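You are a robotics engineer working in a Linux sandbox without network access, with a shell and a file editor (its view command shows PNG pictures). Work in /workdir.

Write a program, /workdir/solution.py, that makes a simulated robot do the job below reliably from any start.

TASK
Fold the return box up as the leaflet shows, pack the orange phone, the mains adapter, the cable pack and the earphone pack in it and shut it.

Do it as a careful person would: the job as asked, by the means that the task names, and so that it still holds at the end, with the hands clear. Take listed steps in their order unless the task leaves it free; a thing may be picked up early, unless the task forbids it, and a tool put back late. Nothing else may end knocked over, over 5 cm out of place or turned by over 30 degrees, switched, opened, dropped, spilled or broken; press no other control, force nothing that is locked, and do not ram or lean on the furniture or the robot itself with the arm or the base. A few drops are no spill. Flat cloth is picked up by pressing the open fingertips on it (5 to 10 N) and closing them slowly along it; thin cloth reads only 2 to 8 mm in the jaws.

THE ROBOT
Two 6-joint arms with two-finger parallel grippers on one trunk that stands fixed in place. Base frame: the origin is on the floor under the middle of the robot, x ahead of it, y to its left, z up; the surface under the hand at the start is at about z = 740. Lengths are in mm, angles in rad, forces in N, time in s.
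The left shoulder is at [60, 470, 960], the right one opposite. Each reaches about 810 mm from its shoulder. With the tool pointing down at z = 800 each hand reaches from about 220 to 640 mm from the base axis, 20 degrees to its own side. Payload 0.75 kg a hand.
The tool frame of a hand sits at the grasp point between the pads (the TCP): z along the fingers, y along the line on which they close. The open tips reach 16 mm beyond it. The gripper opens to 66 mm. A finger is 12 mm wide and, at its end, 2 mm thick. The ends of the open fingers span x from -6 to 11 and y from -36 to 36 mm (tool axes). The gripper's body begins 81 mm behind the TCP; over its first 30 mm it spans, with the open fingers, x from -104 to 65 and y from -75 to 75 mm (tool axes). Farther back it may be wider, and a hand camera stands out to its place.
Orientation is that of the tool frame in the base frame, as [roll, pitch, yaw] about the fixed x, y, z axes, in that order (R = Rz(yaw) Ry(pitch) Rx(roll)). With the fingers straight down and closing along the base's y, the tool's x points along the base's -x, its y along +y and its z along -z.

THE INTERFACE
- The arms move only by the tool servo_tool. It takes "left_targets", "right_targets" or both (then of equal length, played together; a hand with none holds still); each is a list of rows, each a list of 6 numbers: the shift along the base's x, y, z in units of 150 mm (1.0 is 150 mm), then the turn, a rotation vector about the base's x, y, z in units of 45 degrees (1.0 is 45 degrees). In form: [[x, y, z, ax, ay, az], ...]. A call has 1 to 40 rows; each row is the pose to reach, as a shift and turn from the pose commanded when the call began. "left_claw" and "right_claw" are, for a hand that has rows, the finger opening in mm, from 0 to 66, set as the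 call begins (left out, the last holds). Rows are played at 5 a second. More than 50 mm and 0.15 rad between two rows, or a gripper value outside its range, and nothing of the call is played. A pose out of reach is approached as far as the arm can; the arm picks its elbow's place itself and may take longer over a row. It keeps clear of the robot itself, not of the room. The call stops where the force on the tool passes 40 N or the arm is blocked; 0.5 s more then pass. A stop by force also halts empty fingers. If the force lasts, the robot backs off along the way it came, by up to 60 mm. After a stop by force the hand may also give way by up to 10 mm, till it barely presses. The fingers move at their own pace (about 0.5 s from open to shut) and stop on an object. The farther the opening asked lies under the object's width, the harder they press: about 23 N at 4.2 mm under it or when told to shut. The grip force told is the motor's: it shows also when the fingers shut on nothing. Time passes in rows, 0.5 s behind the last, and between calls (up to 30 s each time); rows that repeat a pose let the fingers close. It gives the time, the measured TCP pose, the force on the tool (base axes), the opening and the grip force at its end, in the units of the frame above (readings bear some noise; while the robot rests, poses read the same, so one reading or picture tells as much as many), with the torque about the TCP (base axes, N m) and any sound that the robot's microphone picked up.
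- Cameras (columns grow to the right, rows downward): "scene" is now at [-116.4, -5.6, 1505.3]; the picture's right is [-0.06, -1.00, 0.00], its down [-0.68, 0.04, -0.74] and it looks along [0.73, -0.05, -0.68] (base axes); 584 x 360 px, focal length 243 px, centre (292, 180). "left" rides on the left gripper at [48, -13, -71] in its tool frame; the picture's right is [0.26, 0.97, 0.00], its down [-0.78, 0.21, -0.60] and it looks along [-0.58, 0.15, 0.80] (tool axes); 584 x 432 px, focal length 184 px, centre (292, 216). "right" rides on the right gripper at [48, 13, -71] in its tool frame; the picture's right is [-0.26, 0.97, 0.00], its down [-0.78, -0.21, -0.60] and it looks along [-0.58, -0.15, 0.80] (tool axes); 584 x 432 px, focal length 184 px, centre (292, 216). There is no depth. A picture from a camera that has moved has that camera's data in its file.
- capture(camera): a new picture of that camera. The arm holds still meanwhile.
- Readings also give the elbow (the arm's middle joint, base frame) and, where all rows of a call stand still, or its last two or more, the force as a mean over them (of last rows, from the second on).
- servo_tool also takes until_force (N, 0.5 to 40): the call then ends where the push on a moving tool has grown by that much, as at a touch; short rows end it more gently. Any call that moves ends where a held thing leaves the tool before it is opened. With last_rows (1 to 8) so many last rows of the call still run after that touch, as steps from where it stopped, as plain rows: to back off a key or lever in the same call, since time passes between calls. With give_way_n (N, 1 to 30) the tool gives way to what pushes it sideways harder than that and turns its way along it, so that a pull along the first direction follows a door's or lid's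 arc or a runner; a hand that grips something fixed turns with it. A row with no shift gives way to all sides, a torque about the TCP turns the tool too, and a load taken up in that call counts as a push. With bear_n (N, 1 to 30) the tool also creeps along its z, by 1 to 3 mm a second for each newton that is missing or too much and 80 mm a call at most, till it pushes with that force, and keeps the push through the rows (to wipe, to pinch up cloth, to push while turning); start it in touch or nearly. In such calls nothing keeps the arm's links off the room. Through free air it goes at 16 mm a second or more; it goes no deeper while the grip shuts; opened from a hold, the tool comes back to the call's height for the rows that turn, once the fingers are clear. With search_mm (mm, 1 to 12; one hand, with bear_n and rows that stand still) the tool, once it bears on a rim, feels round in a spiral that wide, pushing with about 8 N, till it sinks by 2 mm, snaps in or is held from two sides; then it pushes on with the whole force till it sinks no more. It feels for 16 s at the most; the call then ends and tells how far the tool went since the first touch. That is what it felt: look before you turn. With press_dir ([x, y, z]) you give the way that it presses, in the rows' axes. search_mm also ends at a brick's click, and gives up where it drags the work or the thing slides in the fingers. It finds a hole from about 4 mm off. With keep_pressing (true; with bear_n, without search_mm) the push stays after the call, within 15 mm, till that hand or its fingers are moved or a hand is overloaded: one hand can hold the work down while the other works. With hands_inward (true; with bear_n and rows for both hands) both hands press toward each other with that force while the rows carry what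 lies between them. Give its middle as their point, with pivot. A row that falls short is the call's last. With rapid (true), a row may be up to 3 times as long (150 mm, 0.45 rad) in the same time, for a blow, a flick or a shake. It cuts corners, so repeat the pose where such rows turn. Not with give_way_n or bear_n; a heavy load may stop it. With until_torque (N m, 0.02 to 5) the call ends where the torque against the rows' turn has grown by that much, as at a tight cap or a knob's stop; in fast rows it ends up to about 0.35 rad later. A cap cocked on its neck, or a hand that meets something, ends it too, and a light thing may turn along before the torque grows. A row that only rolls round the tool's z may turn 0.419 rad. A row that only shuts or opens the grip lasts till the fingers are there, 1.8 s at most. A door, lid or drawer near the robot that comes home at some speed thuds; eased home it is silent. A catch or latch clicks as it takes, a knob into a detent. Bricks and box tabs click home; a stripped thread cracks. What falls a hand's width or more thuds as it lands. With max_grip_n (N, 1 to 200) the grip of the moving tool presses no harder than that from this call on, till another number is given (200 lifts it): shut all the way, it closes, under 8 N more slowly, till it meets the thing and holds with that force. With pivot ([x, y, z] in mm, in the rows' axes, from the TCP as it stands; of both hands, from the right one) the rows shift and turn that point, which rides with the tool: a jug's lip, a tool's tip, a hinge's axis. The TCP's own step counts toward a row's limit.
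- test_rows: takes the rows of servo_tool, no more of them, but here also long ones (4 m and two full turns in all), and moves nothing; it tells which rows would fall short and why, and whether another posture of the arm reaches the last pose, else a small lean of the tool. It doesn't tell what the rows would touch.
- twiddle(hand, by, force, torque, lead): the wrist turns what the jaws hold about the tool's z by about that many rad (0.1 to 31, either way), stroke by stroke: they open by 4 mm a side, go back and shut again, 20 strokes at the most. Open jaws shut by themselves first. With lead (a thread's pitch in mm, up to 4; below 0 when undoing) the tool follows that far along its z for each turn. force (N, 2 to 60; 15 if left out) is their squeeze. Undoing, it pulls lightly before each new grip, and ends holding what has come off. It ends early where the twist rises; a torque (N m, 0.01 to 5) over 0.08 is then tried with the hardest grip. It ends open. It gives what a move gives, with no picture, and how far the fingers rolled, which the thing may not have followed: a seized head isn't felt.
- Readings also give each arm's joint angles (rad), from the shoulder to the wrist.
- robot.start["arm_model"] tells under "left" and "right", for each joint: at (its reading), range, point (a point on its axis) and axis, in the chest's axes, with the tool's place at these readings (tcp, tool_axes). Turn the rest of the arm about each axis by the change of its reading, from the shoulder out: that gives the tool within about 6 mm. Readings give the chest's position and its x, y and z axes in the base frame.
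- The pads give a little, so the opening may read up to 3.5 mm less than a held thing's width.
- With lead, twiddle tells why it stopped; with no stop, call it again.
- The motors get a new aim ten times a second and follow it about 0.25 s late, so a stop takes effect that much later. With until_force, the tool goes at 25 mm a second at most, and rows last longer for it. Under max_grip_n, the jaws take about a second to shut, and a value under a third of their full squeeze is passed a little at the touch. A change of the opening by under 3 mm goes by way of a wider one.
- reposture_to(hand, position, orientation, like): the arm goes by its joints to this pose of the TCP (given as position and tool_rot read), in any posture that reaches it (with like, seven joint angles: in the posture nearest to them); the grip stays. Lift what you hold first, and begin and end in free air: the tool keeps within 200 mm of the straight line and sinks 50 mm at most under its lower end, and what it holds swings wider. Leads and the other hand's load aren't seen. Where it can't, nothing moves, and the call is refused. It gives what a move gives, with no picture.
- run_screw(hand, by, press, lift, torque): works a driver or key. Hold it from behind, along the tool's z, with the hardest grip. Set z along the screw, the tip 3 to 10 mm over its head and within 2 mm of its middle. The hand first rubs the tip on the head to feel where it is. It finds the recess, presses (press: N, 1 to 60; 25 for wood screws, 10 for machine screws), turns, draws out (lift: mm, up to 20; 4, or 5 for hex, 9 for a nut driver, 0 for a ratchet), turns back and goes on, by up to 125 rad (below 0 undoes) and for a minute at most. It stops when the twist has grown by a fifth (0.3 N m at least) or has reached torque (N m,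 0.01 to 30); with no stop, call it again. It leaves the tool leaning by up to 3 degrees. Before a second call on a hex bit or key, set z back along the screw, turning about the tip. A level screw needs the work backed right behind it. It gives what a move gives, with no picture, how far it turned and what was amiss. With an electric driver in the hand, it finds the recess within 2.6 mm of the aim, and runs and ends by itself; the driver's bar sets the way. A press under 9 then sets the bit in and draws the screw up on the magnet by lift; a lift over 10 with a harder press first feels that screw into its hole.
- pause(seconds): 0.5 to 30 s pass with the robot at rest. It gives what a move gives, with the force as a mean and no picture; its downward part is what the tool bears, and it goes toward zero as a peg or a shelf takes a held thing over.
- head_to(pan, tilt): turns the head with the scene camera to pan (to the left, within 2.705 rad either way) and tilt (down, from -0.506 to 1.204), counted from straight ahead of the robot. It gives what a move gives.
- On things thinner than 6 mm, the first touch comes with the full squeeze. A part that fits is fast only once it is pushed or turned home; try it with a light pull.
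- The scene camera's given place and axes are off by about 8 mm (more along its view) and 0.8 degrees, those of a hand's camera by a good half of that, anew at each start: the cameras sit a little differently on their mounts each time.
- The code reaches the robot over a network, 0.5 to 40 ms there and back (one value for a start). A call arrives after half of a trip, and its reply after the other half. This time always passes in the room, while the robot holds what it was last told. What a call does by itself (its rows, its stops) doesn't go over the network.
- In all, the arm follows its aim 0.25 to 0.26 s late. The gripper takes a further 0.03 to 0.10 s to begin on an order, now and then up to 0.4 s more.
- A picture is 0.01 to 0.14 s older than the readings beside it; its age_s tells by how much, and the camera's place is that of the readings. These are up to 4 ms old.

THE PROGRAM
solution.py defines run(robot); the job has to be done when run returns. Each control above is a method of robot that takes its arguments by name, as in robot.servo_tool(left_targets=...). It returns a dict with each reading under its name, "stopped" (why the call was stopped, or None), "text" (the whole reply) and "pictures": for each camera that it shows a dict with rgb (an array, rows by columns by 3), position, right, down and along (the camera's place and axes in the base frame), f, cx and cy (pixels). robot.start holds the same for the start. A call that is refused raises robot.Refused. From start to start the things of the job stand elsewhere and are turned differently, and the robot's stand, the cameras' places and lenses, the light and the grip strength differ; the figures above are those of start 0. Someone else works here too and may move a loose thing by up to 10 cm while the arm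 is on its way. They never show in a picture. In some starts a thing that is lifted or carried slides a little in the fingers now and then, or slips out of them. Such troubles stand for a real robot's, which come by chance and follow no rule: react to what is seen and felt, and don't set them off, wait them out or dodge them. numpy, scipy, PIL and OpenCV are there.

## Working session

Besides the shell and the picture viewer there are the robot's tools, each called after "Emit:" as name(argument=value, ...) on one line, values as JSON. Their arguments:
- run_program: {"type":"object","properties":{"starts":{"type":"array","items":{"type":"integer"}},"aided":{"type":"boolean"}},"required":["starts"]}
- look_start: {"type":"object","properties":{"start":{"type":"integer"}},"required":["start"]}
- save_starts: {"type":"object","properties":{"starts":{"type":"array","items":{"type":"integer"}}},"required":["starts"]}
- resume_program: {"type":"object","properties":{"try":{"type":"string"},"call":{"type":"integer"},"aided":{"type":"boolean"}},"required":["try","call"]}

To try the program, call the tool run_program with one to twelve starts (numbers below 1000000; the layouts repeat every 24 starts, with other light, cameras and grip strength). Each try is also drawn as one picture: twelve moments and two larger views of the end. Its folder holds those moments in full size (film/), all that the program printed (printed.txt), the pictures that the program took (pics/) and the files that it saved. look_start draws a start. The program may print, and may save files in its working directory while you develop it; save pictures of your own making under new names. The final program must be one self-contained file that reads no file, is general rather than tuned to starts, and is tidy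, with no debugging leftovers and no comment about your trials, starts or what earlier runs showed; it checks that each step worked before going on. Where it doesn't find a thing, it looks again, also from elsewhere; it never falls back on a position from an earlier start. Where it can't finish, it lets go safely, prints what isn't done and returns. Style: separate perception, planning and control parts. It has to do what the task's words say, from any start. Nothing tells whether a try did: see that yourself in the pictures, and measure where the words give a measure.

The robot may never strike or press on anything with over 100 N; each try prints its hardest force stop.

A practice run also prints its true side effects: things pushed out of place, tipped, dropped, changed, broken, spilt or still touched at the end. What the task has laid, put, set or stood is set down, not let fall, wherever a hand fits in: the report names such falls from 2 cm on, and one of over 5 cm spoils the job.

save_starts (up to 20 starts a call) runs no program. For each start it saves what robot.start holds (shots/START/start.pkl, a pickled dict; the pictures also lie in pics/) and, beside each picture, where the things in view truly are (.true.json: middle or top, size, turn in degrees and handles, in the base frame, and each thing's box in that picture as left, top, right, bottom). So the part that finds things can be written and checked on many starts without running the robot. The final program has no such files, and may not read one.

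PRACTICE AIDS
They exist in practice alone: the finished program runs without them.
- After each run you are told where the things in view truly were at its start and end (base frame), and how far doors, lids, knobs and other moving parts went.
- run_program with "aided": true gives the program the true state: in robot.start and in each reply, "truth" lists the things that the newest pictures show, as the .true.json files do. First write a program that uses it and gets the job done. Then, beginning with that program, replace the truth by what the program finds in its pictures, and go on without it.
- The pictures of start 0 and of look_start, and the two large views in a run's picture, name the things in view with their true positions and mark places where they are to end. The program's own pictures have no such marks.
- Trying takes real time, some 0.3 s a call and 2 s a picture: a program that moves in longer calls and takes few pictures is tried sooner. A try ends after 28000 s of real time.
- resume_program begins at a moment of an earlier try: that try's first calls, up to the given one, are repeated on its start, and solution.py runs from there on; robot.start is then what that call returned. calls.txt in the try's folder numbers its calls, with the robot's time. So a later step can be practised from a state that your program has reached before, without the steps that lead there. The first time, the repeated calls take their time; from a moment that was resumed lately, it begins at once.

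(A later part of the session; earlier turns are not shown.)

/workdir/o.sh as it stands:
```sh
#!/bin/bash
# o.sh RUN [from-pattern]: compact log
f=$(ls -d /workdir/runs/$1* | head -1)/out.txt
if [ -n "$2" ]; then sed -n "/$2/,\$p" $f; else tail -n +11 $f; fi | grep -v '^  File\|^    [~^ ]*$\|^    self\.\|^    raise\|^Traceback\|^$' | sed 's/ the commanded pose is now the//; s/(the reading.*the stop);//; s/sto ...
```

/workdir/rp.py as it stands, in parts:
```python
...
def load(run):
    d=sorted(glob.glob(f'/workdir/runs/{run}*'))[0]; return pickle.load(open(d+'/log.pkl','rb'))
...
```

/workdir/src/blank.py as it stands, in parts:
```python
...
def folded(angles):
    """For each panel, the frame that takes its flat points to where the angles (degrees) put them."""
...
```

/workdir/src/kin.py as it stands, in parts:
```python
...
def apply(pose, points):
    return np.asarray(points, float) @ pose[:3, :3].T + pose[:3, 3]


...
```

```bash
cd /workdir && cat src/hands.py src/ctl.py
```

```text
from ctl import *
from layout import *


class Hands:
    """Plays stances, given in the box's frame, on the two arms."""

    def __init__(self, arms, eyes):
        self.arms, self.eyes, self.box = arms, eyes, eyes.box
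        self.level = {hand: 0.0 for hand in HANDS}
        self.stance = {}
        self.holder, self.press = None, np.zeros(3)

    def pose(self, hand, stance, place=None):
        arm = self.arms[hand]
        pose, arm.contact = stance.pose(self.box.place if place is None else place, hand)
        return raised(pose, self.level[hand])

    def tip(self, hand):
        """Where the working fingertip is, in the box's frame."""
        arm = self.arms[hand]
        point = np.array([arm.contact[0], np.sign(arm.contact[1]) * arm.opening / 2, arm.contact[2]])
        return apply(inverse(self.box.place) @ arm.pose(), point) - self.level[hand] * UP

    def look(self, hand, shift=3.0):
        if self.eyes.look(hand, shift) is False:
            raise Trouble("the box is not where it was")

    def nudge(self, hand, shifts, claw=None, **options):
        self.arms.nudge(hand, np.array(shifts, float) @ self.box.place[:3, :3].T, claw, **options)

    def set_fingers(self, hand, opening, rows=3, **options):
        self.nudge(hand, np.zeros((rows, 3)), opening, **options)
        self.stance[hand] = self.stance[hand].but(opening=opening)

    def play(self, stances, rest=1, touch=()):
        """One row for each stance. A hand that holds the blank leans against the other's push."""
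        stances = dict(stances)
        if self.holder and self.holder not in stances:
            (rows,), hold = stances.values(), self.stance[self.holder]
            stances[self.holder] = [hold.but(push=self.press - 0.7 * s.push * [1, 1, 0]) for s in rows]
        count = max(len(row) for row in stances.values())
        cuts = [i for i in range(1, count) if any(row[i].opening != row[i - 1].opening for row in stances.values())]
        for first, end in zip([0] + cuts, cuts + [count]):
            part = {h: row[first:end] for h, row in stances.items()}
            paths = {h: [] if h == self.holder else [self.pose(h, s) for s in row] for h, row in part.items()}
            push = {h: [self.box.place[:3, :3] @ s.push for s in row] for h, row in part.items()}
            claws = {h: row[0].opening for h, row in part.items() if row[0].opening != self.stance[h].opening}
            self.stance.update({h: row[-1] for h, row in part.items()})
            self.arms.follow(paths, claws, push, touch, rest if end == count else 0)

    def work(self, hand, stances, group=4):
        """Play stances in touch with the card, with a short halt after every few."""
        for first in range(0, len(stances), group):
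            self.play({hand: stances[first:first + group]}, rest=0, touch=[hand])

    def guide(self, hand, stances, press=14.0, shove=10.0):
        """Play row by row, and lean against whatever keeps the fingertip off its path."""
        arm, axes, extra = self.arms[hand], self.box.place[:3, :3], np.zeros(3)
        for stance in stances:
            self.play({hand: [stance.but(push=stance.push + axes.T @ extra)]}, rest=0, touch=[hand])
            error = apply(arm.goal, arm.contact) - apply(arm.pose(), arm.contact)
            stiffness = np.linalg.inv(arm.compliance())
            if (extra + 0.6 * stiffness @ error)[2] < -press:
                error[2] = 0.0
            extra = np.clip(extra + 0.6 * stiffness @ error, [-shove, -shove, -press], [shove, shove, 4.0])

    def go(self, stances, speed=30.0, **options):
        claws = {h: s.opening for h, s in stances.items() if s.opening != self.stance[h].opening}
        self.stance.update(stances)
        self.arms.go({h: self.pose(h, s) for h, s in stances.items()}, speed, claws=claws, **options)

    def ease(self):
        """The holding hand lets up by degrees, so that it does not drag the blank."""
        arm, self.holder = self.arms[self.holder], None
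        arm.settle()
        self.arms.follow({arm.hand: []}, push={arm.hand: [arm.push * part for part in (0.8, 0.6, 0.45, 0.3, 0.15, 0)]},
                         touch=[arm.hand], rest=5)

    def rise(self, hands, height):
        """Raise the hands till their lowest fingertips are at least that far over the table."""
        if self.holder in hands:
            self.ease()
        lows = {h: apply(self.arms[h].goal, block(TIP_X, (-WIDE / 2, WIDE / 2), TIP_Z))[:, 2].min() for h in hands}
        goals = {h: raised(self.arms[h].goal, TABLE_Z + height - low) for h, low in lows.items() if low < TABLE_Z + height - 1}
        if goals:
            self.arms.go(goals, 20.0)

    def travel(self, stances, height=85.0, speed=12.0):
        """Up, across and down again to the stances, without their push."""
        self.rise(stances, height)
        overs = {h: self.pose(h, s.but(max(0.0, height - s.tip[2]) * UP)) for h, s in stances.items()}
        self.arms.go(overs, claws={h: s.opening for h, s in stances.items()})
        self.stance.update(stances)
        if any(s.tip[2] < height for s in stances.values()):
            self.go(stances, speed)

    def approach(self, hand, stance, over, height=85.0):
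        """Go to so many mm over a stance and look at the box from there."""
        self.travel({hand: stance.but(over * UP)}, height)
        self.look(hand)

    def land(self, stances, depth=16.0):
        """From just above, bring the fingertips down on what lies at the stances."""
        self.go({h: s.but(7 * UP) for h, s in stances.items()}, 6.0)
        for hand in self.arms.touch_down(list(stances), depth):
            wanted = self.pose(hand, stances[hand])
            error = (apply(self.arms[hand].pose(), self.arms[hand].contact) - apply(wanted, self.arms[hand].contact))[2]
            if error + self.level[hand] > 9:
                raise Trouble("a finger came down on something")
            self.level[hand] = float(np.clip(self.level[hand] + error, -4, 4))

    def hold(self, hand, stance, press=23.0):
        """Press the blank down with one hand; the push stays till that hand is moved."""
        self.travel({hand: stance.but(22 * UP)})
        self.land({hand: stance})
        arm, push = self.arms[hand], 0.8 * press
        for _ in range(4):
            self.arms.follow({hand: []}, push={hand: -push * UP}, rest=2)
            lack = press - arm.force[2]
            if abs(lack) < 2.5:
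                break
            push = min(push + 1.2 * lack, 2 * press)
        self.holder, self.press, self.stance[hand] = hand, arm.push, stance
        self.box.loosen(4.0)

    def park(self):
        """Take both hands out of the scene camera's way."""
        if self.holder:
            self.rise([h for h in HANDS if h != self.holder], 100.0)
        self.rise(HANDS, 100.0)
        self.arms.go(PARKING, 45.0, claws={hand: WIDE for hand in HANDS}, max_grip_n=200)
        self.level = {hand: 0.0 for hand in HANDS}

    def withdraw(self):
        """After trouble: let go, draw both hands back along their fingers and park them."""
        self.holder, self.arms.carrying = None, False
        for _ in range(4):
            try:
                for arm in self.arms.arm.values():
                    arm.settle()
                    claws = {arm.hand: min(arm.opening + 10, WIDE)} if arm.grip > 3 and arm.opening > 1.5 else {}
                    self.arms.follow({arm.hand: []}, claws, touch=[arm.hand], rest=2, max_grip_n=200)
                    if arm.goal[2, 3] < TABLE_Z + 150:
                        self.arms.go({arm.hand: arm.goal @ frame(None, (0, 0, -45))}, 10.0)
                return self.park()
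            except Trouble as trouble:
                print("While drawing back:", trouble)
import re
from kin import *

ROW_UNITS = np.array([150.0] * 3 + [np.pi / 4] * 3)
STIFFNESS = np.array([140.0, 380.0, 320.0, 20.0, 55.0, 15.0])


class Arm:
    """One soft arm: what it reads, what it was told, and how far it trails."""

    def __init__(self, start, hand):
        self.hand = hand
        self.chain = Chain(start, hand)
        self.offsets = np.zeros(6)
        self.q = self.chain.zero.copy()
        self.read(start)
        self.slip = np.zeros(6)
        self.contact = np.array([4.0, 0.0, 16.0])
        self.trail = np.r_[np.zeros(6), np.ones(6), 2.9, 1.5, 10.0, 10.0]
        self.doubt = np.diag(np.r_[[4.0] * 3, [0.01] * 3, [0.5, 0.2, 0.3, 0.6, 0.6, 0.6], 0.8, 1.5, 15, 15] ** 2)
        self.told = self.command(self.q, self.slip)
        self.goal = self.pose()
        self.push = np.zeros(3)
        self.free = True

    def read(self, reply):
        h = self.hand
        self.q, _ = self.chain.solve(read_pose(reply, h), np.array(reply[h + "_joint angles"])[self.chain.used])
        self.opening = reply[h + "_gripper_width"]
        self.force = np.array(reply[h + "_contact_force"])
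        self.grip = reply[h + "_finger_force"]

    def pose(self):
        """Best estimate of where the tool truly is."""
        return self.chain.forward(self.q + self.offsets)[0]

    def recalibrate(self, offsets):
        """Take new joint errors without moving the arm."""
        q = self.chain.solve(self.goal, self.q + self.offsets)[0] - self.offsets
        self.offsets = offsets.copy()
        self.goal = self.chain.forward(q + offsets)[0]

    def shapes(self):
        """The hand's and the arm's convex parts in the base frame."""
        links = []
        tool, _ = self.chain.forward(self.q + self.offsets, links)
        joints, cube = [*links[0][[1, 2, 4]], apply(tool, [0, 0, -160])], block((-32, 32), (-32, 32), (-32, 32))
        return ([apply(tool, part) for part in hand_parts(self.opening)]
                + [np.vstack([a + cube, b + cube]) for a, b in zip(joints, joints[1:])])

    def compliance(self):
        """How far the tool gives way, in mm for each newton."""
        jac = self.chain.forward(self.q)[1][:3]
        return jac @ np.diag(1e-3 / STIFFNESS) @ jac.T

    def weight_torques(self, q):
        links = []
        tool, jac = self.chain.forward(q, links)
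        points, axes = links
        masses = ((0.8, (points[1] + points[2]) / 2, 1), (0.7, (points[2] + points[4]) / 2, 3),
                  (0.2, points[4], 4), (0.75, apply(tool, [-5, 0, -110]), 5))
        torques = np.zeros(6)
        for mass, centre, last in masses:
            torques[:last + 1] -= 9.81e-3 * mass * np.cross(axes, centre - points)[:last + 1, 2]
        return torques, tool, jac

    def lead_terms(self, q, slip):
        """How the command must lead the joints at q, as a linear map of the trail figures."""
        torques, tool, jac = self.weight_torques(q)
        friction = np.array([3, 6, 3, 4, 5, 4]) + np.array([0, 2, 1.7, 0, 0, 0]) * np.abs(torques)
        joints = np.c_[np.diag(friction * slip), -np.diag(torques)[:, 1:5]] * 1e-3
        return joints, tool, jac

    def command(self, q, slip, push=np.zeros(3)):
        """The pose to tell so that the joints come to q and the tool presses with push."""
        joints, tool, jac = self.lead_terms(q, slip)
        wrench = np.r_[push, np.cross(tool[:3, :3] @ self.contact, push)]
        lead = joints @ self.trail[6:] + jac.T @ wrench * 1e-3 / STIFFNESS
        return displaced(self.chain.forward(q + lead)[0], self.trail[:6])

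    def learn(self, moved):
        """Refine the trail figures from a move that ended in free air."""
        joints, _, jac = self.lead_terms(self.q, self.slip)
        terms = np.c_[np.eye(6), jac @ joints]
        error = difference(self.told, self.command(self.q, self.slip))
        band = np.array([3, 16, 9, 4, 5, 4]) * 1e-3
        loose = np.where(np.abs(moved) > 0.02, 0.15, 1.0) * band
        noise = jac @ np.diag(loose ** 2) @ jac.T + np.diag(np.r_[[0.5] * 3, [0.004] * 3] ** 2)
        self.doubt[:6, :6] += np.diag(np.r_[[0.4] * 3, [0.001] * 3] ** 2)
        gain = self.doubt @ terms.T @ np.linalg.inv(terms @ self.doubt @ terms.T + noise)
        self.trail += gain @ error
        self.doubt -= gain @ terms @ self.doubt

    def settle(self):
        """Take the place where the tool rests as its goal."""
        self.goal = frame(self.goal[:3, :3], self.pose()[:3, 3])

    def lose_track(self):
        """After a stop the arm is told to stay where it is."""
        self.slip = np.zeros(6)
        self.told = self.command(self.q, self.slip)
        self.doubt[:6, :6] += np.diag(np.r_[[3.0] * 3, [0.01] * 3] ** 2)
        self.goal, self.push, self.free = self.pose(), np.zeros(3), False


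def line(start, goal, speed=30.0):
    """Poses from start to goal, one for each row, speed in mm a row."""
    step = difference(goal, start)
    count = int(max(np.linalg.norm(step[:3]) / speed, np.linalg.norm(step[3:]) / min(0.11, speed / 100))) + 1
    return [displaced(start, step * (i + 1) / count) for i in range(count)]


class Arms:
    """Plays paths of true tool poses on both arms."""

    def __init__(self, robot):
        self.robot = robot
        self.arm = {h: Arm(robot.start, h) for h in HANDS}
        self.carrying, self.heard = False, ""

    def __getitem__(self, hand):
        return self.arm[hand]

    def follow(self, paths, claws=None, push=None, touch=(), rest=1, **extras):
        """Play the paths together. Hands in touch, or with a push, end against something."""
        push = push or {}
        count = max([len(p) for p in paths.values()] + [1]) + rest
        commands, moved = {}, {}
        for hand in paths:
            arm = self.arm[hand]
            path = [arm.chain.within_reach(pose, arm.contact) for pose in paths[hand]] or [arm.goal]
            path += [path[-1]] * (count - len(path))
            pushes = np.atleast_2d(np.array(push.get(hand, np.zeros(3)), float))
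            q, slip, commands[hand] = arm.q.copy(), arm.slip.copy(), []
            if not arm.free:
                q = arm.chain.solve(arm.goal, q + arm.offsets)[0] - arm.offsets
            marks = q.copy()
            for i, pose in enumerate(path):
                solved, miss = arm.chain.solve(pose, q + arm.offsets)
                if miss > 1.0:
                    raise Trouble(f"the {hand} hand cannot reach {pose[:3, 3].round()}")
                change = solved - arm.offsets - q
                marks = np.where(change * slip < 0, q, marks)
                slip = np.clip(slip + change / 0.002, -1, 1)
                q = q + change
                wanted = pushes[min(i, len(pushes) - 1)]
                force = wanted if i else (arm.push + wanted) / 2 if count > 1 else wanted
                commands[hand].append(arm.command(q, slip, force))
            moved[hand] = (q - marks, slip, path[-1], wanted)
        self.play(commands, claws or {}, extras)
        for hand, (travel, slip, goal, wanted) in moved.items():
            arm = self.arm[hand]
            arm.slip, arm.goal, arm.push = slip, goal, wanted
            arm.free = hand not in touch and not wanted.any()
            if arm.free:
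                arm.learn(travel)

    def take(self, reply):
        for arm in self.arm.values():
            arm.read(reply)
        self.heard += str(reply.get("heard") or "")

    def wait(self, seconds):
        self.take(self.robot.pause(seconds=seconds))

    def play(self, commands, claws, extras):
        """Send the commanded poses. A stop that only tells of card leaving the fingers is played through."""
        for hand in commands:
            commands[hand] = [self.arm[hand].told] + commands[hand]
        dense = {hand: [] for hand in commands}
        for i in range(1, len(next(iter(commands.values())))):
            steps = {h: difference(c[i], c[i - 1]) for h, c in commands.items()}
            parts = int(max(max(np.linalg.norm(s[:3]) / 49, np.linalg.norm(s[3:]) / 0.147) for s in steps.values())) + 1
            for hand, step in steps.items():
                dense[hand] += [displaced(commands[hand][i - 1], step * (k + 1) / parts) for k in range(parts)]
        first = 0
        while first < len(next(iter(dense.values()))):
            call, count = dict(extras), 40
            for hand, poses in dense.items():
                turns = [np.linalg.norm(difference(p, self.arm[hand].told)[3:]) for p in poses[first:first + 40]]
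                count = min([count] + [i for i, turn in enumerate(turns) if turn > 2.6])
            for hand, poses in dense.items():
                arm, chunk = self.arm[hand], poses[first:first + count]
                call[hand + "_targets"] = [(difference(p, arm.told) / ROW_UNITS).tolist() for p in chunk]
                arm.told = chunk[-1]
                if hand in claws and first == 0:
                    call[hand + "_claw"] = float(claws[hand])
            reply = self.robot.servo_tool(**call)
            self.take(reply)
            stopped = reply["stopped"]
            if stopped:
                for hand in dense:
                    self.arm[hand].lose_track()
                if "left the tool" in stopped and not self.carrying:
                    row = re.search(r"in row (\d+)", stopped)
                    first += int(row.group(1)) - 1 if row else 0
                    return self.play({h: poses[min(first, len(poses) - 1):] for h, poses in dense.items()}, claws, extras)
                raise Trouble(stopped)
            first += count

    def nudge(self, hand, shifts, claw=None, **extras):
        """Shift the commanded pose as it stands, so that a press on something lasts."""
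        arm = self.arm[hand]
        rows = [displaced(arm.told, np.r_[shift, 0, 0, 0][:6]) for shift in shifts]
        self.play({hand: rows}, {} if claw is None else {hand: claw}, extras)
        arm.free = False

    def go(self, goals, speed=30.0, **options):
        self.follow({h: line(self.arm[h].goal, g, speed) for h, g in goals.items()}, **options)

    def touch_down(self, hands, depth=25.0):
        """Lower the hands in short steps until each rests on something; tell which do."""
        first = {h: self.arm[h].goal[2, 3] for h in hands}
        steps = {h: float(np.clip(3.5 / np.linalg.inv(self.arm[h].compliance())[2, 2], 1.2, 3.0)) for h in hands}
        moving, landed, lags = list(hands), [], {h: [] for h in hands}
        while moving:
            self.follow({h: [raised(self.arm[h].goal, -steps[h])] for h in moving},
                        touch=moving, rest=0)
            for hand in list(moving):
                arm = self.arm[hand]
                lags[hand].append((arm.pose()[2, 3] - arm.goal[2, 3], arm.force[2]))
                lag, force = np.array(lags[hand]).T
                if len(lag) > 2 and lag[-1] - lag[-3] > 1.4 * steps[hand] and force[-1] > 9.5:
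                    landed.append(hand)
                if hand in landed or first[hand] - arm.goal[2, 3] > depth:
                    moving.remove(hand)
        for hand in landed:
            self.arm[hand].settle()
        return landed
```

```bash
cd /workdir && cat tr.py; ./o.sh 078_start120 "== fold_front" | head -50; python tr.py 078_start120 345 383 left FW WT IW NS FS
```

```text
"""tr.py RUN a b names: per-call tool pos in box frame"""
from rp import *
st,calls,looks=load(sys.argv[1]); a,b=int(sys.argv[2]),int(sys.argv[3]); h=sys.argv[4]; names=[n for n in CREASES if abbr(n) in sys.argv[5:] or n in sys.argv[5:]]
ch=Chain(pickle.load(open('/workdir/shots/0/start.pkl','rb')),h) if 'arm_model' not in st else Chain(st,h)
for n,name,w,r,ang,place in calls:
    if a<=n<=b and name!='capture':
        lk=[l for l in looks if l['n']<=n] or looks[:1]; lk=lk[-1]; s=lk.get('after',lk['snap']['state']); off=s[Tracker.JOINTS[h]]
        q=ch.solve(read_pose(r,h),np.array(r[h+'_joint angles'])[ch.used])[0]; T=ch.forward(q+off)[0]
        est=frame(rot(UP*(s[38]-np.pi/2))@np.diag([lk['snap']['mirror'],1,1]),[*s[36:38],741.5]); e=est[:3,3]-lk['true'].place[:3,3]
        P=inverse(frame(place[:3,:3],place[:3,3]+e))@T; w_=r[h+'_gripper_width']
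        tips=apply(P,[[4,-w_/2,16],[4,w_/2,16]]); F=place[:3,:3].T@np.array(r[h+'_contact_force'])
        print(n,w.split('>')[-1][:10],*[','.join(f'{x:.0f}' for x in t) for t in (tips if w_>3 else tips[:1])],f'w{w_:.0f} F',','.join(f'{x:.0f}' for x in F),'/'.join(f'{ang[k]:.0f}' for k in names),f'b{place[0,3]:.0f},{place[1,3]:.0f}')
345 lock_front -0,-66,59 -1,-113,36 w52 F 11,-9,9 91/43/4/83/84 b427,-11
346 lock_front -0,-64,57 -1,-111,35 w52 F 14,-13,7 92/50/5/83/84 b427,-11
347 lock_front -2,-60,58 -2,-107,36 w51 F 15,-16,6 92/52/7/83/84 b428,-11
348 lock_front -4,-55,62 -4,-101,39 w51 F 12,-13,5 92/51/8/83/84 b428,-11
349 lock_front -4,-48,63 -4,-94,41 w51 F 10,-12,3 92/54/9/83/84 b428,-11
350 lock_front -3,-40,65 -2,-86,42 w51 F 10,-14,4 92/56/10/82/84 b428,-11
351 lock_front -2,-37,62 -1,-83,39 w52 F 8,-12,6 92/62/11/82/84 b428,-11
352 lock_front -1,-36,59 -1,-78,38 w48 F 8,-13,9 92/62/16/83/84 b428,-11
353 lock_front -1,-35,56 -1,-79,37 w48 F 9,-14,11 92/61/22/83/84 b428,-11
354 lock_front -1,-35,53 -1,-76,37 w44 F 8,-13,10 92/62/26/84/84 b428,-11
355 lock_front -1,-36,52 -1,-77,38 w44 F 7,-12,12 92/62/28/85/85 b428,-11
356 lock_front -1,-36,49 -1,-75,38 w40 F 6,-11,13 91/66/29/86/86 b428,-11
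357 lock_front 2,-42,37 2,-81,29 w40 F 6,-8,5 86/90/29/90/90 b428,-11
358 lock_front 2,-44,31 2,-80,26 w37 F 7,-7,6 88/97/32/90/90 b428,-11
359 lock_front 5,-44,26 4,-76,23 w32 F 11,-10,6 88/98/38/90/90 b428,-11
360 lock_front 4,-50,21 3,-78,20 w28 F 8,-8,6 88/97/54/90/90 b428,-11
361 lock_front 1,-45,21 1,-77,22 w32 F 12,-12,3 88/95/47/90/90 b428,-11
362 lock_front -0,-44,17 -0,-77,18 w33 F 12,-12,5 88/96/50/90/90 b428,-11
363 lock_front -1,-45,11 -1,-77,12 w32 F 11,-12,5 88/96/54/90/90 b428,-11
364 lock_front -0,-45,5 -0,-77,6 w32 F 5,-6,4 89/96/57/90/90 b428,-11
365 lock_front -0,-50,1 -0,-76,3 w27 F -12,14,4 89/97/62/90/90 b428,-11
366 lock_front -0,-51,2 -0,-76,3 w25 F -15,17,-8 89/93/67/90/90 b428,-11
367 lock_front -0,-55,2 -0,-76,3 w21 F -16,20,-8 89/83/83/90/90 b428,-11
368 lock_front -0,-60,2 -0,-76,3 w16 F -14,17,-8 89/73/98/89/89 b428,-12
369 lock_front 0,-65,3 0,-76,3 w11 F -16,18,-8 90/70/108/88/88 b428,-12
370 lock_front -0,-67,3 -0,-75,3 w8 F -16,19,-8 90/70/110/88/88 b428,-12
371 lock_front 0,-67,3 0,-76,4 w9 F 4,-3,-6 90/71/110/88/88 b428,-12
372 lock_front -1,-61,4 -1,-85,5 w24 F -7,9,-4 90/70/109/88/88 b428,-12
373 lock_front -2,-62,71 -2,-86,71 w24 F 4,-4,-5 90/70/109/88/88 b428,-12
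374 press_tabs 0,-71,67 w0 F 9,-11,0 90/70/109/88/88 b428,-12
375 press_tabs 1,-72,66 w0 F 3,-3,-7 90/70/108/88/88 b428,-12
376 press_tabs 53,-72,66 w0 F -12,12,-3 90/70/108/88/88 b428,-12
377 press_tabs 55,-73,66 w0 F 3,-3,-6 90/70/108/88/88 b428,-12
378 press_tabs -55,-73,66 w0 F 19,-17,1 90/70/108/88/88 b428,-12
379 press_tabs -53,-73,66 w0 F 3,-3,-6 90/70/108/88/88 b428,-12
380  -53,-71,100 w0 F 7,-6,-4 90/70/108/88/88 b428,-12
381  -51,-69,102 w0 F 7,-6,-4 90/70/108/88/88 b430,-10
382  -51,-69,103 w0 F 5,-4,-4 53/53/63/86/86 b430,-10
383  112,-407,227 115,-473,227 w66 F -9,2,1 53/53/63/86/86 b430,-10
```

```bash
cd /workdir && for r in 078_start97 078_start112 078_start115 078_start105 078_start111; do echo $r; ./o.sh $r "== fold_front" | head -6; done; cat s.sh o.sh; cat src/devrun.py
```

```text
078_start97
== fold_front call 345 clock 498 [435 -10 178.1] FW90? WT81 IW98? NS89? NFE90 NBE89 FS89? FFE90? FBE90?
- slide the box @345
  348l 64/0.89 e1,1,-0.1 grip_wall
  355s 328/0.95 e2,3,-0.3 
- crease the near wing @355
  368l 45/0.96 e4,0,-0.2 lift_edge
078_start112
== fold_front call 383 clock 543 [432 -4 175.1] FW90? WT80 IW99? NS89? NFE90 NBE89? FS89? FFE90? FBE90?
- slide the box @383
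  386l 74/0.89 e-2,5,0.9 grip_wall
  393s 335/0.91 e-3,4,0.7 
- crease the near wing @393
  406l 50/0.98 e-4,2,0.9 lift_edge
078_start115
== fold_front call 388 clock 558 [409 -0 176.5] FW90? WT81 IW98? NS89? NFE90 NBE89? FS89? FFE90? FBE91?
- slide the box @388
  391l 81/0.85 e4,-2,-0.4 grip_wall
  398s 335/0.87 e5,-0,0.0 
- crease the near wing @398
  411l 51/0.94 e6,-2,-0.3 lift_edge
078_start105
078_start111
#!/bin/bash
# s.sh RUN: anomalies of all starts of a run
for d in /workdir/runs/$1*; do echo "#### $(basename $d) $(grep '^edge' $d/out.txt)"; python3 - $d/out.txt <<'P'
import sys,re
L=open(sys.argv[1]).read().split('\n'); last=None; out=[]
for l in L:
    if l.startswith('- '):
        t=l.split(' @')[0]
        if t==last: out.append('again '+l[2:])
        last=t
    elif '!!' in l or 'FAIL' in l or 'OOR' in l or 'Error' in l or 'Unfinished' in l or 'NOT FOUND' in l and ' s NOT' not in l or ('STOP' in l and ('left the tool' not in l or 'carry' in l)) or ('slid' in l and abs(float(l.split()[-1]))>8):
        out.append(re.sub(r' the commanded pose is now the|\(the reading.*?the stop\);|Trouble while trying to ','',l.strip())[:150])
    elif l.startswith('END') or l.startswith('== fold_ears') or l.startswith('== crease_lid'): out.append(l.replace('?','')[:170])
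prev=None
for o in out[:int(__import__('os').environ.get('N',22))]+out[int(__import__('os').environ.get('N',22)):][-3:]:
    if o!=prev: print(' ',o)
    prev=o
P
done
#!/bin/bash
# o.sh RUN [from-pattern]: compact log
f=$(ls -d /workdir/runs/$1* | head -1)/out.txt
if [ -n "$2" ]; then sed -n "/$2/,\$p" $f; else tail -n +11 $f; fi | grep -v '^  File\|^    [~^ ]*$\|^    self\.\|^    raise\|^Traceback\|^$' | sed 's/ the commanded pose is now the//; s/(the reading.*the stop);//; s/stopped in row/row/; s/Trouble while trying to //' | cut -c1-170
from devjob import *
from see import FIRM
import job as J, eyes as E, things, copy, traceback
np.set_printoptions(precision=1,suppress=True,linewidth=250)
class Log:
    def __init__(s,robot): s.r=robot; s.start=robot.start; s.Refused=robot.Refused; s.n=0; s.B=TrueBox(); s.B.update(robot.start); s.calls=[]; s.looks=[]; s.clock=0; s.last=robot.start
    def __getattr__(s,name):
        f=getattr(s.r,name)
        def call(**kw):
            r=f(**kw); s.n+=1; s.B.update(r); s.clock=r.get('clock',s.clock); s.last=r
            s.calls.append((s.n,name,where(),{k:v for k,v in r.items() if k not in('pictures','text','truth')},dict(s.B.angles),s.B.place))
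            if r.get('stopped'): say(f'  !{s.n} STOP',r['stopped'][:90],where())
            if r.get('heard'): say(f'  !{s.n} heard',r['heard'],where())
            if 'out of reach' in r.get('text',''): say(f'  !{s.n} OOR',[x for x in r['text'].split('\n') if 'out of reach' in x][0][-110:],where())
            return r
        return call
def where(): return '>'.join([f.name for f in traceback.extract_stack() if f.filename.endswith(('folder.py','packer.py'))][-2:])
L=None
def diff(box):
    B=L.B
    if B.place is None: return ''
    d=box.place[:2,3]-B.place[:2,3]; a=np.degrees(np.cross(B.place[:3,1],box.place[:3,1])[2]); out=[f'e{d[0]:.0f},{d[1]:.0f},{a:.1f}']
    for n,v in box.angles.items():
        t=B.angles[n]; sp=box.spread(n)
        if abs(v-t-ERR.get(n,0))>4 or sp>box.KNOWN and not UNK.get(n) or abs(t-SHOWN.get(n,0))>2.5 or UNK.get(n) and sp<box.KNOWN: out.append(f"{abbr(n)}{t:.0f}{'' if n in B.seen else '?'}:{v:.0f}"+(f'~{sp:.0f}' if sp>3 else '')); SHOWN[n]=t; ERR[n]=v-t; UNK[n]=sp>box.KNOWN
    return ' '.join(out)
SHOWN,ERR,UNK={},{},{}
_take,_follow,_search,_step,_held=E.Eyes.take,E.Eyes.follow_box,E.Eyes.search,J.Job.step,E.Eyes.see_held
def take(s,camera):
    b=s.box; snap=dict(mounts=b.mounts,edge=b.outline.table_edge,state=b.state.copy(),doubt=b.doubt.copy(),mirror=b.mirror,greys=dict(b.greys),fits=dict(b.finger_fits),items=dict(s.items),arms={h:(a.q,a.offsets,a.opening,a.free) for h,a in s.arms.arm.items()})
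    v=_take(s,camera); p=dict(L.last['pictures'][camera]); p['rgb']=cv2.imencode('.png',p['rgb'])[1]
    L.looks.append(dict(n=L.n,camera=camera,snap=snap,pic=p,true=copy.deepcopy(L.B),where=where())); return v
def follow(s,view,shift):
    s.box.note=None; r=_follow(s,view,shift); L.looks[-1].update(shift=shift,after=s.box.state.copy()); f=s.box.fit
    say(f"  {L.n}{view.camera[0]} {f.count}/{f.share:.2f}{ {True:'',False:' FAIL',None:' none'}[r]}",diff(s.box),where().split('>')[-1]); return r
def ierr(name,P):
    t=L.B.items.get(name)
    if not t or P is None: return str(P is not None)
    yaw=np.radians(t['yaw']+90*(t['size'][1]>t['size'][0])); a=(np.degrees(heading(P[:3,0])-yaw)+90)%180-90; d=P[:2,3]-t['centre'][:2]
    return f"{t['centre']} t{t['tilt']} e{d[0]:.0f},{d[1]:.0f},{a:.0f}".replace('.0','')
def search(s,view,name,within=True):
    r=_search(s,view,name,within); t=L.B.items.get(name)
    if view.camera!='scene' or not r or (t and np.linalg.norm(s.items[name][:2,3]-t['centre'][:2])>18): say('    item',name[:5],view.camera[0],ierr(name,s.items[name]) if r else 'NOT FOUND',getattr(view,'note',''))
    return r
def held(s,hand,name,pose):
    r=_held(s,hand,name,pose); say('    held',name[:5],'guess',ierr(name,pose),f'z{pose[2,3]+ITEMS[name][2]/2:.0f} slid',r); return r
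def step(s,task,done,work,*a,**k):
    def w(): say(f'- {task} @{L.n}'); work()
    return _step(s,task,done,w,*a,**k)
E.Eyes.take,E.Eyes.follow_box,E.Eyes.search,J.Job.step,E.Eyes.see_held=take,follow,search,step,held
import hands as H; J.print=H.print=lambda *a: say('  !!',*a)
def attach(job,r): job.arms.robot=job.eyes.robot=r
def make(last=None,extra=None):
    def run(robot):
        global L
        L=Log(robot); stages=list(J.Job.STAGES); first=0; SHOWN.clear(); ERR.clear(); UNK.clear()
        if os.path.exists('/workdir/from.txt'):
            r,name=open('/workdir/from.txt').read().split()
            job,L.n,L.B=pickle.load(open(glob.glob('/workdir/runs/'+r+'*')[0]+f'/{name}.snap','rb')); attach(job,L); job.box.__dict__.setdefault('last_known',job.box.angles); job.folder.__dict__.pop('clicks',0); first=stages.index(name)+1
            if first>stages.index('fold_front'): [job.box.expect(k,a,FIRM/2) for k,a in LOCKED.items()]
        else: job=J.Job(L)
        try:
            for name in stages[first:stages.index(last)+1 if last else None]:
                getattr(job,name)()
                if name=='get_ready': say('edge',round(job.layout.edge),'home',job.layout.home[0,3],'lid',job.layout.lid[0,3])
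                say('==',name,'call',L.n,f'clock {L.clock:.0f}',L.B if L.B.place is not None else '')
                attach(job,None); pickle.dump((job,L.n,L.B),open(f'{name}.snap','wb')); attach(job,L)
            if extra: extra(job,L)
        except Exception: say(traceback.format_exc(-3))
        finally:
            if L.B.place is not None: say('END',L.B); say('END',*[f"{n[:3]}{apply(inverse(L.B.place),t['centre']).round()}" for n,t in L.B.items.items() if n in ITEMS])
            st={k:v for k,v in robot.start.items()}; pickle.dump((st,L.calls,L.looks),open('log.pkl','wb'))
            if 'truth' in robot.start and 'dry' not in os.getcwd(): robot.head_to(pan=2.0,tilt=-0.5)
    return run
```

```bash
cd /workdir && for r in 078_start97 078_start112 078_start115 078_start105 078_start111 075_start14; do echo $r; grep -n "heard\|lock the front" runs/$r*/out.txt | head -4 | cut -c1-100; done
```

```text
078_start97
51:- lock the front wall @243
56:  !340 heard click, click lock_front>press_tabs
078_start112
60:- lock the front wall @280
65:  !378 heard click, click lock_front>press_tabs
078_start115
58:- lock the front wall @284
64:  !383 heard click, click lock_front>press_tabs
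078_start105
92:- lock the front wall @315
100:- lock the front wall @427
103:  !! Trouble while trying to lock the front wall: stopped in row 1 (right hand): the force on th
105:- lock the front wall @483
078_start111
51:- lock the front wall @248
59:- lock the front wall @360
62:  !! Trouble while trying to lock the front wall: stopped in row 1 (right hand): the force on the
64:- lock the front wall @411
075_start14
48:- lock the front wall @259
56:  !360 heard click, click fold_front>lock_front
```

```bash
cd /workdir && echo 97; python tr.py 078_start97 322 341 left FW WT IW NS FS NFE FFE; echo 112; python tr.py 078_start112 364 379 left FW WT IW NS FS NFE FFE; echo 105; python tr.py 078_start105 404 424 right FW WT IW NS FS NFE FFE; echo 111; python tr.py 078_start111 337 357 right FW WT IW NS FS NFE FFE
```

```text
97
322 lock_front 7,-46,31 6,-83,26 w37 F 12,-8,6 87/73/66/88/89/88/89 b433,-11
323 lock_front 4,-48,26 4,-81,23 w33 F 14,-10,5 88/79/68/88/89/88/89 b433,-11
324 lock_front 3,-50,25 3,-78,24 w28 F 15,-10,5 88/80/71/88/89/88/89 b433,-11
325 lock_front 1,-46,24 1,-79,25 w33 F 14,-13,4 88/79/68/88/89/88/89 b433,-11
326 lock_front 0,-45,16 -0,-78,17 w33 F 14,-12,5 88/82/69/88/89/88/89 b433,-11
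327 lock_front 0,-45,9 -0,-78,11 w33 F 13,-11,4 88/84/70/89/89/89/89 b433,-11
328 lock_front 0,-45,6 0,-78,8 w33 F 7,-5,4 88/83/71/89/89/89/89 b433,-11
329 lock_front 0,-50,4 0,-75,5 w26 F -8,10,1 88/84/77/89/90/89/90 b433,-11
330 lock_front 1,-52,5 1,-76,6 w24 F -12,16,-8 89/84/80/89/90/89/90 b433,-11
331 lock_front 1,-56,5 1,-75,6 w19 F -14,16,-2 89/78/91/89/90/89/90 b433,-11
332 lock_front 1,-63,6 1,-77,6 w14 F 9,-10,0 90/71/108/88/90/88/90 b434,-11
333 lock_front 1,-63,6 1,-77,7 w14 F -5,6,-3 90/71/108/88/90/88/90 b434,-11
334 lock_front 0,-64,6 0,-77,6 w13 F -13,14,-5 90/72/106/88/90/88/90 b434,-11
335 lock_front 1,-66,6 1,-74,7 w8 F 1,0,-2 90/73/108/88/90/88/90 b434,-11
336 lock_front 1,-66,6 1,-75,7 w9 F 8,-6,-0 90/73/108/88/90/88/90 b434,-11
337 lock_front 0,-59,6 0,-83,7 w24 F 5,-3,-2 90/72/106/88/90/88/90 b434,-11
338 lock_front 1,-64,64 1,-88,64 w24 F 2,-2,-6 90/72/106/88/90/88/90 b434,-11
339 press_tabs 3,-72,66 w0 F 15,-15,0 90/72/106/88/90/88/90 b434,-11
340 press_tabs 1,-70,68 w0 F 1,-2,-6 90/81/98/89/90/89/90 b434,-11
341  1,-71,98 w0 F 2,-1,-7 90/81/98/89/90/89/90 b434,-11
112
364 lock_front 3,-46,18 3,-78,20 w32 F 11,-10,4 88/96/53/90/90/90/90 b432,-4
365 lock_front 2,-45,15 2,-77,16 w32 F 13,-11,5 88/96/54/90/90/90/90 b432,-4
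366 lock_front 2,-46,10 2,-78,11 w32 F 13,-12,6 89/97/57/90/90/90/90 b432,-4
367 lock_front 2,-46,4 2,-78,6 w32 F 7,-4,5 89/97/59/90/90/90/90 b432,-4
368 lock_front 2,-49,2 2,-76,4 w27 F -7,9,7 89/97/62/90/90/90/90 b432,-4
369 lock_front 2,-52,2 2,-75,4 w23 F -17,18,-5 89/88/74/90/90/90/90 b432,-4
370 lock_front 2,-56,3 2,-76,3 w19 F -15,16,-6 89/79/89/90/90/90/90 b432,-4
371 lock_front 2,-63,3 2,-75,4 w12 F -11,8,-4 90/69/108/89/90/89/90 b432,-4
372 lock_front 2,-65,3 2,-76,4 w11 F -13,15,-6 90/70/109/89/90/88/90 b432,-4
373 lock_front 2,-67,3 2,-75,4 w8 F -13,14,-1 90/71/109/88/90/88/90 b432,-4
374 lock_front 2,-66,3 2,-75,4 w9 F 0,1,0 90/72/108/88/90/88/90 b432,-4
375 lock_front 1,-60,3 2,-84,4 w24 F -1,1,-3 90/75/104/88/90/88/90 b432,-4
376 lock_front 3,-65,62 4,-90,62 w24 F 3,-2,-6 90/76/103/88/90/88/90 b432,-4
377 press_tabs 3,-72,66 w0 F 15,-13,0 90/76/103/88/90/88/90 b432,-4
378 press_tabs 3,-72,66 w0 F 1,-3,-6 90/80/99/89/90/89/90 b432,-4
379  2,-71,99 w0 F -1,1,-6 90/80/99/89/90/89/90 b432,-4
105
404 lock_front 0,-78,6 0,-46,4 w32 F 7,-6,4 88/90/64/89/90/89/90 b385,0
405 lock_front 1,-78,3 1,-52,1 w26 F 5,-4,2 89/87/76/89/90/89/90 b385,0
406 lock_front -0,-77,3 0,-52,2 w25 F -7,7,8 89/87/75/89/90/89/90 b385,0
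407 lock_front 0,-76,3 0,-54,2 w22 F -13,17,-5 89/86/77/89/90/89/90 b385,0
408 lock_front 0,-77,3 0,-56,2 w21 F 4,-5,0 89/77/90/89/90/89/90 b385,-0
409 lock_front 0,-76,3 0,-57,2 w19 F -10,13,-7 89/78/91/89/90/89/90 b385,-1
410 lock_front -0,-78,3 0,-64,2 w14 F 4,-5,1 90/70/109/88/90/88/90 b385,-0
411 lock_front 0,-78,3 0,-64,2 w14 F -5,6,-6 90/70/109/88/90/88/90 b386,-0
412 lock_front 1,-76,2 1,-65,2 w11 F -8,12,-2 90/70/109/88/90/88/90 b385,-0
413 lock_front 1,-75,3 1,-67,2 w8 F -6,9,-2 90/70/110/88/90/88/90 b385,-0
414 lock_front 1,-75,3 1,-67,2 w8 F -5,6,0 90/70/110/88/90/88/90 b385,-0
415 lock_front -0,-83,3 0,-59,2 w24 F -9,11,-3 90/70/109/88/90/88/90 b385,-0
416 lock_front 1,-89,64 1,-65,64 w24 F 2,-2,-6 90/70/109/88/90/88/90 b385,-0
417 press_tabs 2,-73,68 w0 F -0,-0,-5 90/70/109/88/90/88/90 b385,-0
418 press_tabs 2,-72,67 w0 F -0,-1,-6 90/70/109/88/90/88/90 b385,-0
419 press_tabs 56,-73,67 w0 F -9,13,-4 90/70/109/88/90/88/90 b385,-0
420 press_tabs 55,-70,67 w0 F 3,-2,-8 90/70/108/88/90/88/90 b385,-0
421 press_tabs -53,-72,67 w0 F 15,-15,0 90/70/108/88/90/88/90 b386,-0
422 press_tabs -53,-73,67 w0 F 2,-2,-6 90/70/108/88/90/88/90 b386,-0
423  -53,-72,99 w0 F 2,-3,-6 90/70/108/88/90/88/90 b386,-0
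424  -53,-72,100 w0 F 1,-2,-6 90/70/108/88/90/88/90 b386,-1
111
337 lock_front -1,-76,7 -1,-44,6 w32 F -2,3,5 88/90/62/89/90/89/90 b413,14
338 lock_front -1,-78,4 -0,-48,3 w30 F 8,-8,0 89/90/67/89/90/89/90 b413,14
339 lock_front -1,-76,3 -1,-51,2 w26 F -7,7,8 89/91/70/89/90/89/90 b413,14
340 lock_front -1,-76,3 -1,-53,2 w23 F -7,8,-7 89/88/74/89/90/89/90 b413,14
341 lock_front -1,-84,3 -1,-54,2 w30 F 6,-8,4 89/74/96/89/90/89/90 b413,14
342 lock_front -1,-76,3 -1,-57,2 w18 F -12,12,-5 89/76/93/89/90/89/90 b413,13
343 lock_front -0,-76,3 -0,-61,2 w15 F -6,6,-6 89/72/101/89/90/89/90 b413,13
344 lock_front -0,-83,3 -0,-61,2 w22 F 8,-8,-0 90/70/109/88/90/88/90 b414,14
345 lock_front -0,-76,3 -0,-67,3 w9 F -13,13,-5 90/71/110/88/90/88/90 b414,14
346 lock_front -0,-76,3 -0,-67,3 w9 F -7,9,-1 90/71/110/88/90/88/90 b414,14
347 lock_front -1,-76,3 -0,-67,2 w9 F -6,6,-1 90/70/110/88/90/88/90 b414,14
348 lock_front -2,-84,3 -1,-60,2 w24 F -6,6,-2 90/70/108/88/90/88/90 b414,14
349 lock_front 0,-89,64 0,-65,64 w24 F 2,-1,-6 90/70/108/88/90/88/90 b414,14
350 press_tabs 1,-72,65 w0 F 13,-14,2 90/70/108/88/90/88/90 b414,14
351 press_tabs 2,-72,64 w0 F 3,-3,-7 90/70/108/88/90/88/90 b414,14
352 press_tabs 54,-74,65 w0 F -11,13,-3 90/70/108/88/90/88/90 b414,14
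353 press_tabs 55,-72,66 w0 F 3,-2,-6 90/70/108/88/90/88/90 b414,14
354 press_tabs -53,-72,66 w0 F 18,-16,-0 90/70/108/88/90/88/90 b414,14
355 press_tabs -53,-71,66 w0 F 3,-2,-6 90/70/108/88/90/88/90 b414,14
356  -54,-71,99 w0 F 4,-1,-6 90/70/108/88/90/88/90 b414,14
357  -52,-70,100 w0 F 2,-2,-6 90/70/108/88/90/88/90 b415,13
```

```bash
cd /workdir && cat > tq.py <<'E'
from rp import *
for run,ns in (('078_start120',(373,375,379)),('078_start105',(416,418)),('078_start111',(349,351)),('078_start97',(338,340)),('078_start112',(376,378)),('078_start115',(381,383)),('075_start14',(358,359,360))):
    st,calls,looks=load(run)
    for n,name,w,r,ang,place in calls:
        if n in ns:
            F=folded(ang)['inner wall']; print(run,n,[round(ang[k],1) for k in FRONT],apply(F,[[0,-130,0],[0,-176.3,0]])[:,1:].round(1).tolist(), r.get('heard'))
E
python tq.py; ./o.sh 078_start97 "== fold_front" | head -40; ./o.sh 078_start112 "crease the far wing" | head -24
```

```text
078_start120 373 [89.8, 69.6, 108.6] [[-67.6, 51.5], [-66.0, 5.2]] None
078_start120 375 [89.8, 69.7, 108.4] [[-67.6, 51.5], [-65.9, 5.2]] None
078_start120 379 [89.7, 69.8, 108.0] [[-67.7, 51.5], [-65.7, 5.2]] None
078_start105 416 [89.8, 69.5, 108.9] [[-67.6, 51.5], [-66.2, 5.2]] None
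078_start105 418 [89.8, 69.6, 108.7] [[-67.6, 51.5], [-66.1, 5.2]] None
078_start111 349 [89.8, 69.7, 108.4] [[-67.6, 51.5], [-65.9, 5.2]] None
078_start111 351 [89.7, 69.7, 108.2] [[-67.7, 51.5], [-65.8, 5.2]] None
078_start97 338 [89.7, 72.5, 106.3] [[-67.6, 51.1], [-66.4, 4.9]] None
078_start97 340 [89.5, 81.0, 98.1] [[-67.5, 50.2], [-66.4, 3.9]] click, click
078_start112 376 [89.6, 75.8, 103.1] [[-67.6, 50.8], [-66.4, 4.5]] None
078_start112 378 [89.5, 80.5, 98.6] [[-67.5, 50.2], [-66.4, 3.9]] click, click
078_start115 381 [89.6, 77.7, 101.3] [[-67.5, 50.5], [-66.4, 4.3]] None
078_start115 383 [89.5, 81.1, 97.9] [[-67.5, 50.1], [-66.3, 3.9]] click, click
075_start14 358 [89.5, 79.9, 99.1] [[-67.5, 50.3], [-66.3, 4.0]] None
075_start14 359 [89.5, 80.0, 99.0] [[-67.5, 50.3], [-66.3, 4.0]] None
075_start14 360 [89.8, 81.0, 98.1] [[-67.3, 50.1], [-66.4, 3.8]] click, click
== fold_front call 345 clock 498 [435 -10 178.1] FW90? WT81 IW98? NS89? NFE90 NBE89 FS89? FFE90? FBE90?
- slide the box @345
  348l 64/0.89 e1,1,-0.1 grip_wall
  355s 328/0.95 e2,3,-0.3 
- crease the near wing @355
  368l 45/0.96 e4,0,-0.2 lift_edge
  383l 46/0.96 e4,2,-0.4 nw6:9 lift_edge
  400l 45/0.78 e3,2,-0.1 nw53:54 lift_edge
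  408l 71/0.97 e4,1,-0.0 nw101:101 fold_edge
  413s 348/0.95 e3,3,0.2 
- crease the far wing @413
  426r 121/0.96 e-0,1,0.4 NBE88:94 lift_edge
  441r 109/0.95 e-0,4,0.7 fw16:10~20 lift_edge
  445r 100/0.96 e-1,4,0.8 lift_edge
  !! crease the far wing: the far wing is not seen to lift
  453s 327/0.93 e3,3,0.0 fw16?:5~20 
- crease the far wing @453
  465r 110/0.88 e1,4,0.2 fw16:-1~3 lift_edge
  481r 92/0.90 e0,5,0.4 fw47:10~20 lift_edge
  485r 85/0.93 e0,4,0.5 lift_edge
  !! crease the far wing: the far wing is not seen to lift
  493s 329/0.95 e2,4,0.1 fw47?:5~20 
- crease the far wing @493
  506r 81/0.95 e1,4,0.5 lift_edge
  !! crease the far wing: the far wing is not seen to lift
  514s 329/0.94 e3,4,0.0 
- crease the far wing @514
  527r 82/0.94 e2,5,0.1 lift_edge
  !! crease the far wing: the far wing is not seen to lift
  535s 329/0.96 e3,4,0.0 
- crease the far wing @535
  548r 82/0.94 e2,5,0.1 lift_edge
  !! crease the far wing: the far wing is not seen to lift
  556s 330/0.95 e3,4,-0.0 fw47?:0~20 
    return _step(s,task,done,w,*a,**k)
job.Unfinished: could not crease the far wing
END [417 118 180.0] FW90? WT80 IW99 NS89 NFE90? NBE88 nw101 FS89 FFE90? FBE90? fw47?
END ora[-250. -123.    6.] mai[-128. -148.   10.] cab[-50. 575.   8.] ear[-232.  539.    8.]
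- crease the far wing @435
  450r 98/0.97 e-3,3,0.8 lift_edge
  465r 69/0.93 e-6,6,3.1 fw16:10~20 lift_edge
  469r 85/0.95 e-5,5,1.7 lift_edge
  !! crease the far wing: the far wing is not seen to lift
  477s 327/0.91 e-3,5,0.7 fw16?:5~20 
- crease the far wing @477
  491r 51/0.96 e-4,6,2.3 lift_edge
  !! crease the far wing: the far wing is not seen to lift
  499s 327/0.91 e-2,5,0.7 
- crease the far wing @499
  514r 55/0.95 e-3,7,2.3 lift_edge
  !! crease the far wing: the far wing is not seen to lift
  522s 327/0.90 e-1,6,0.7 
- crease the far wing @522
  537r 53/0.94 e-2,8,2.0 lift_edge
  !! crease the far wing: the far wing is not seen to lift
  545s 327/0.90 e-1,6,0.6 fw16?:0~20 
- crease the far wing @545
  559r 73/0.96 e-1,6,0.5 lift_edge
  !! crease the far wing: the far wing is not seen to lift
  567s 327/0.91 e-1,5,1.0 
    return _step(s,task,done,w,*a,**k)
job.Unfinished: could not crease the far wing
```

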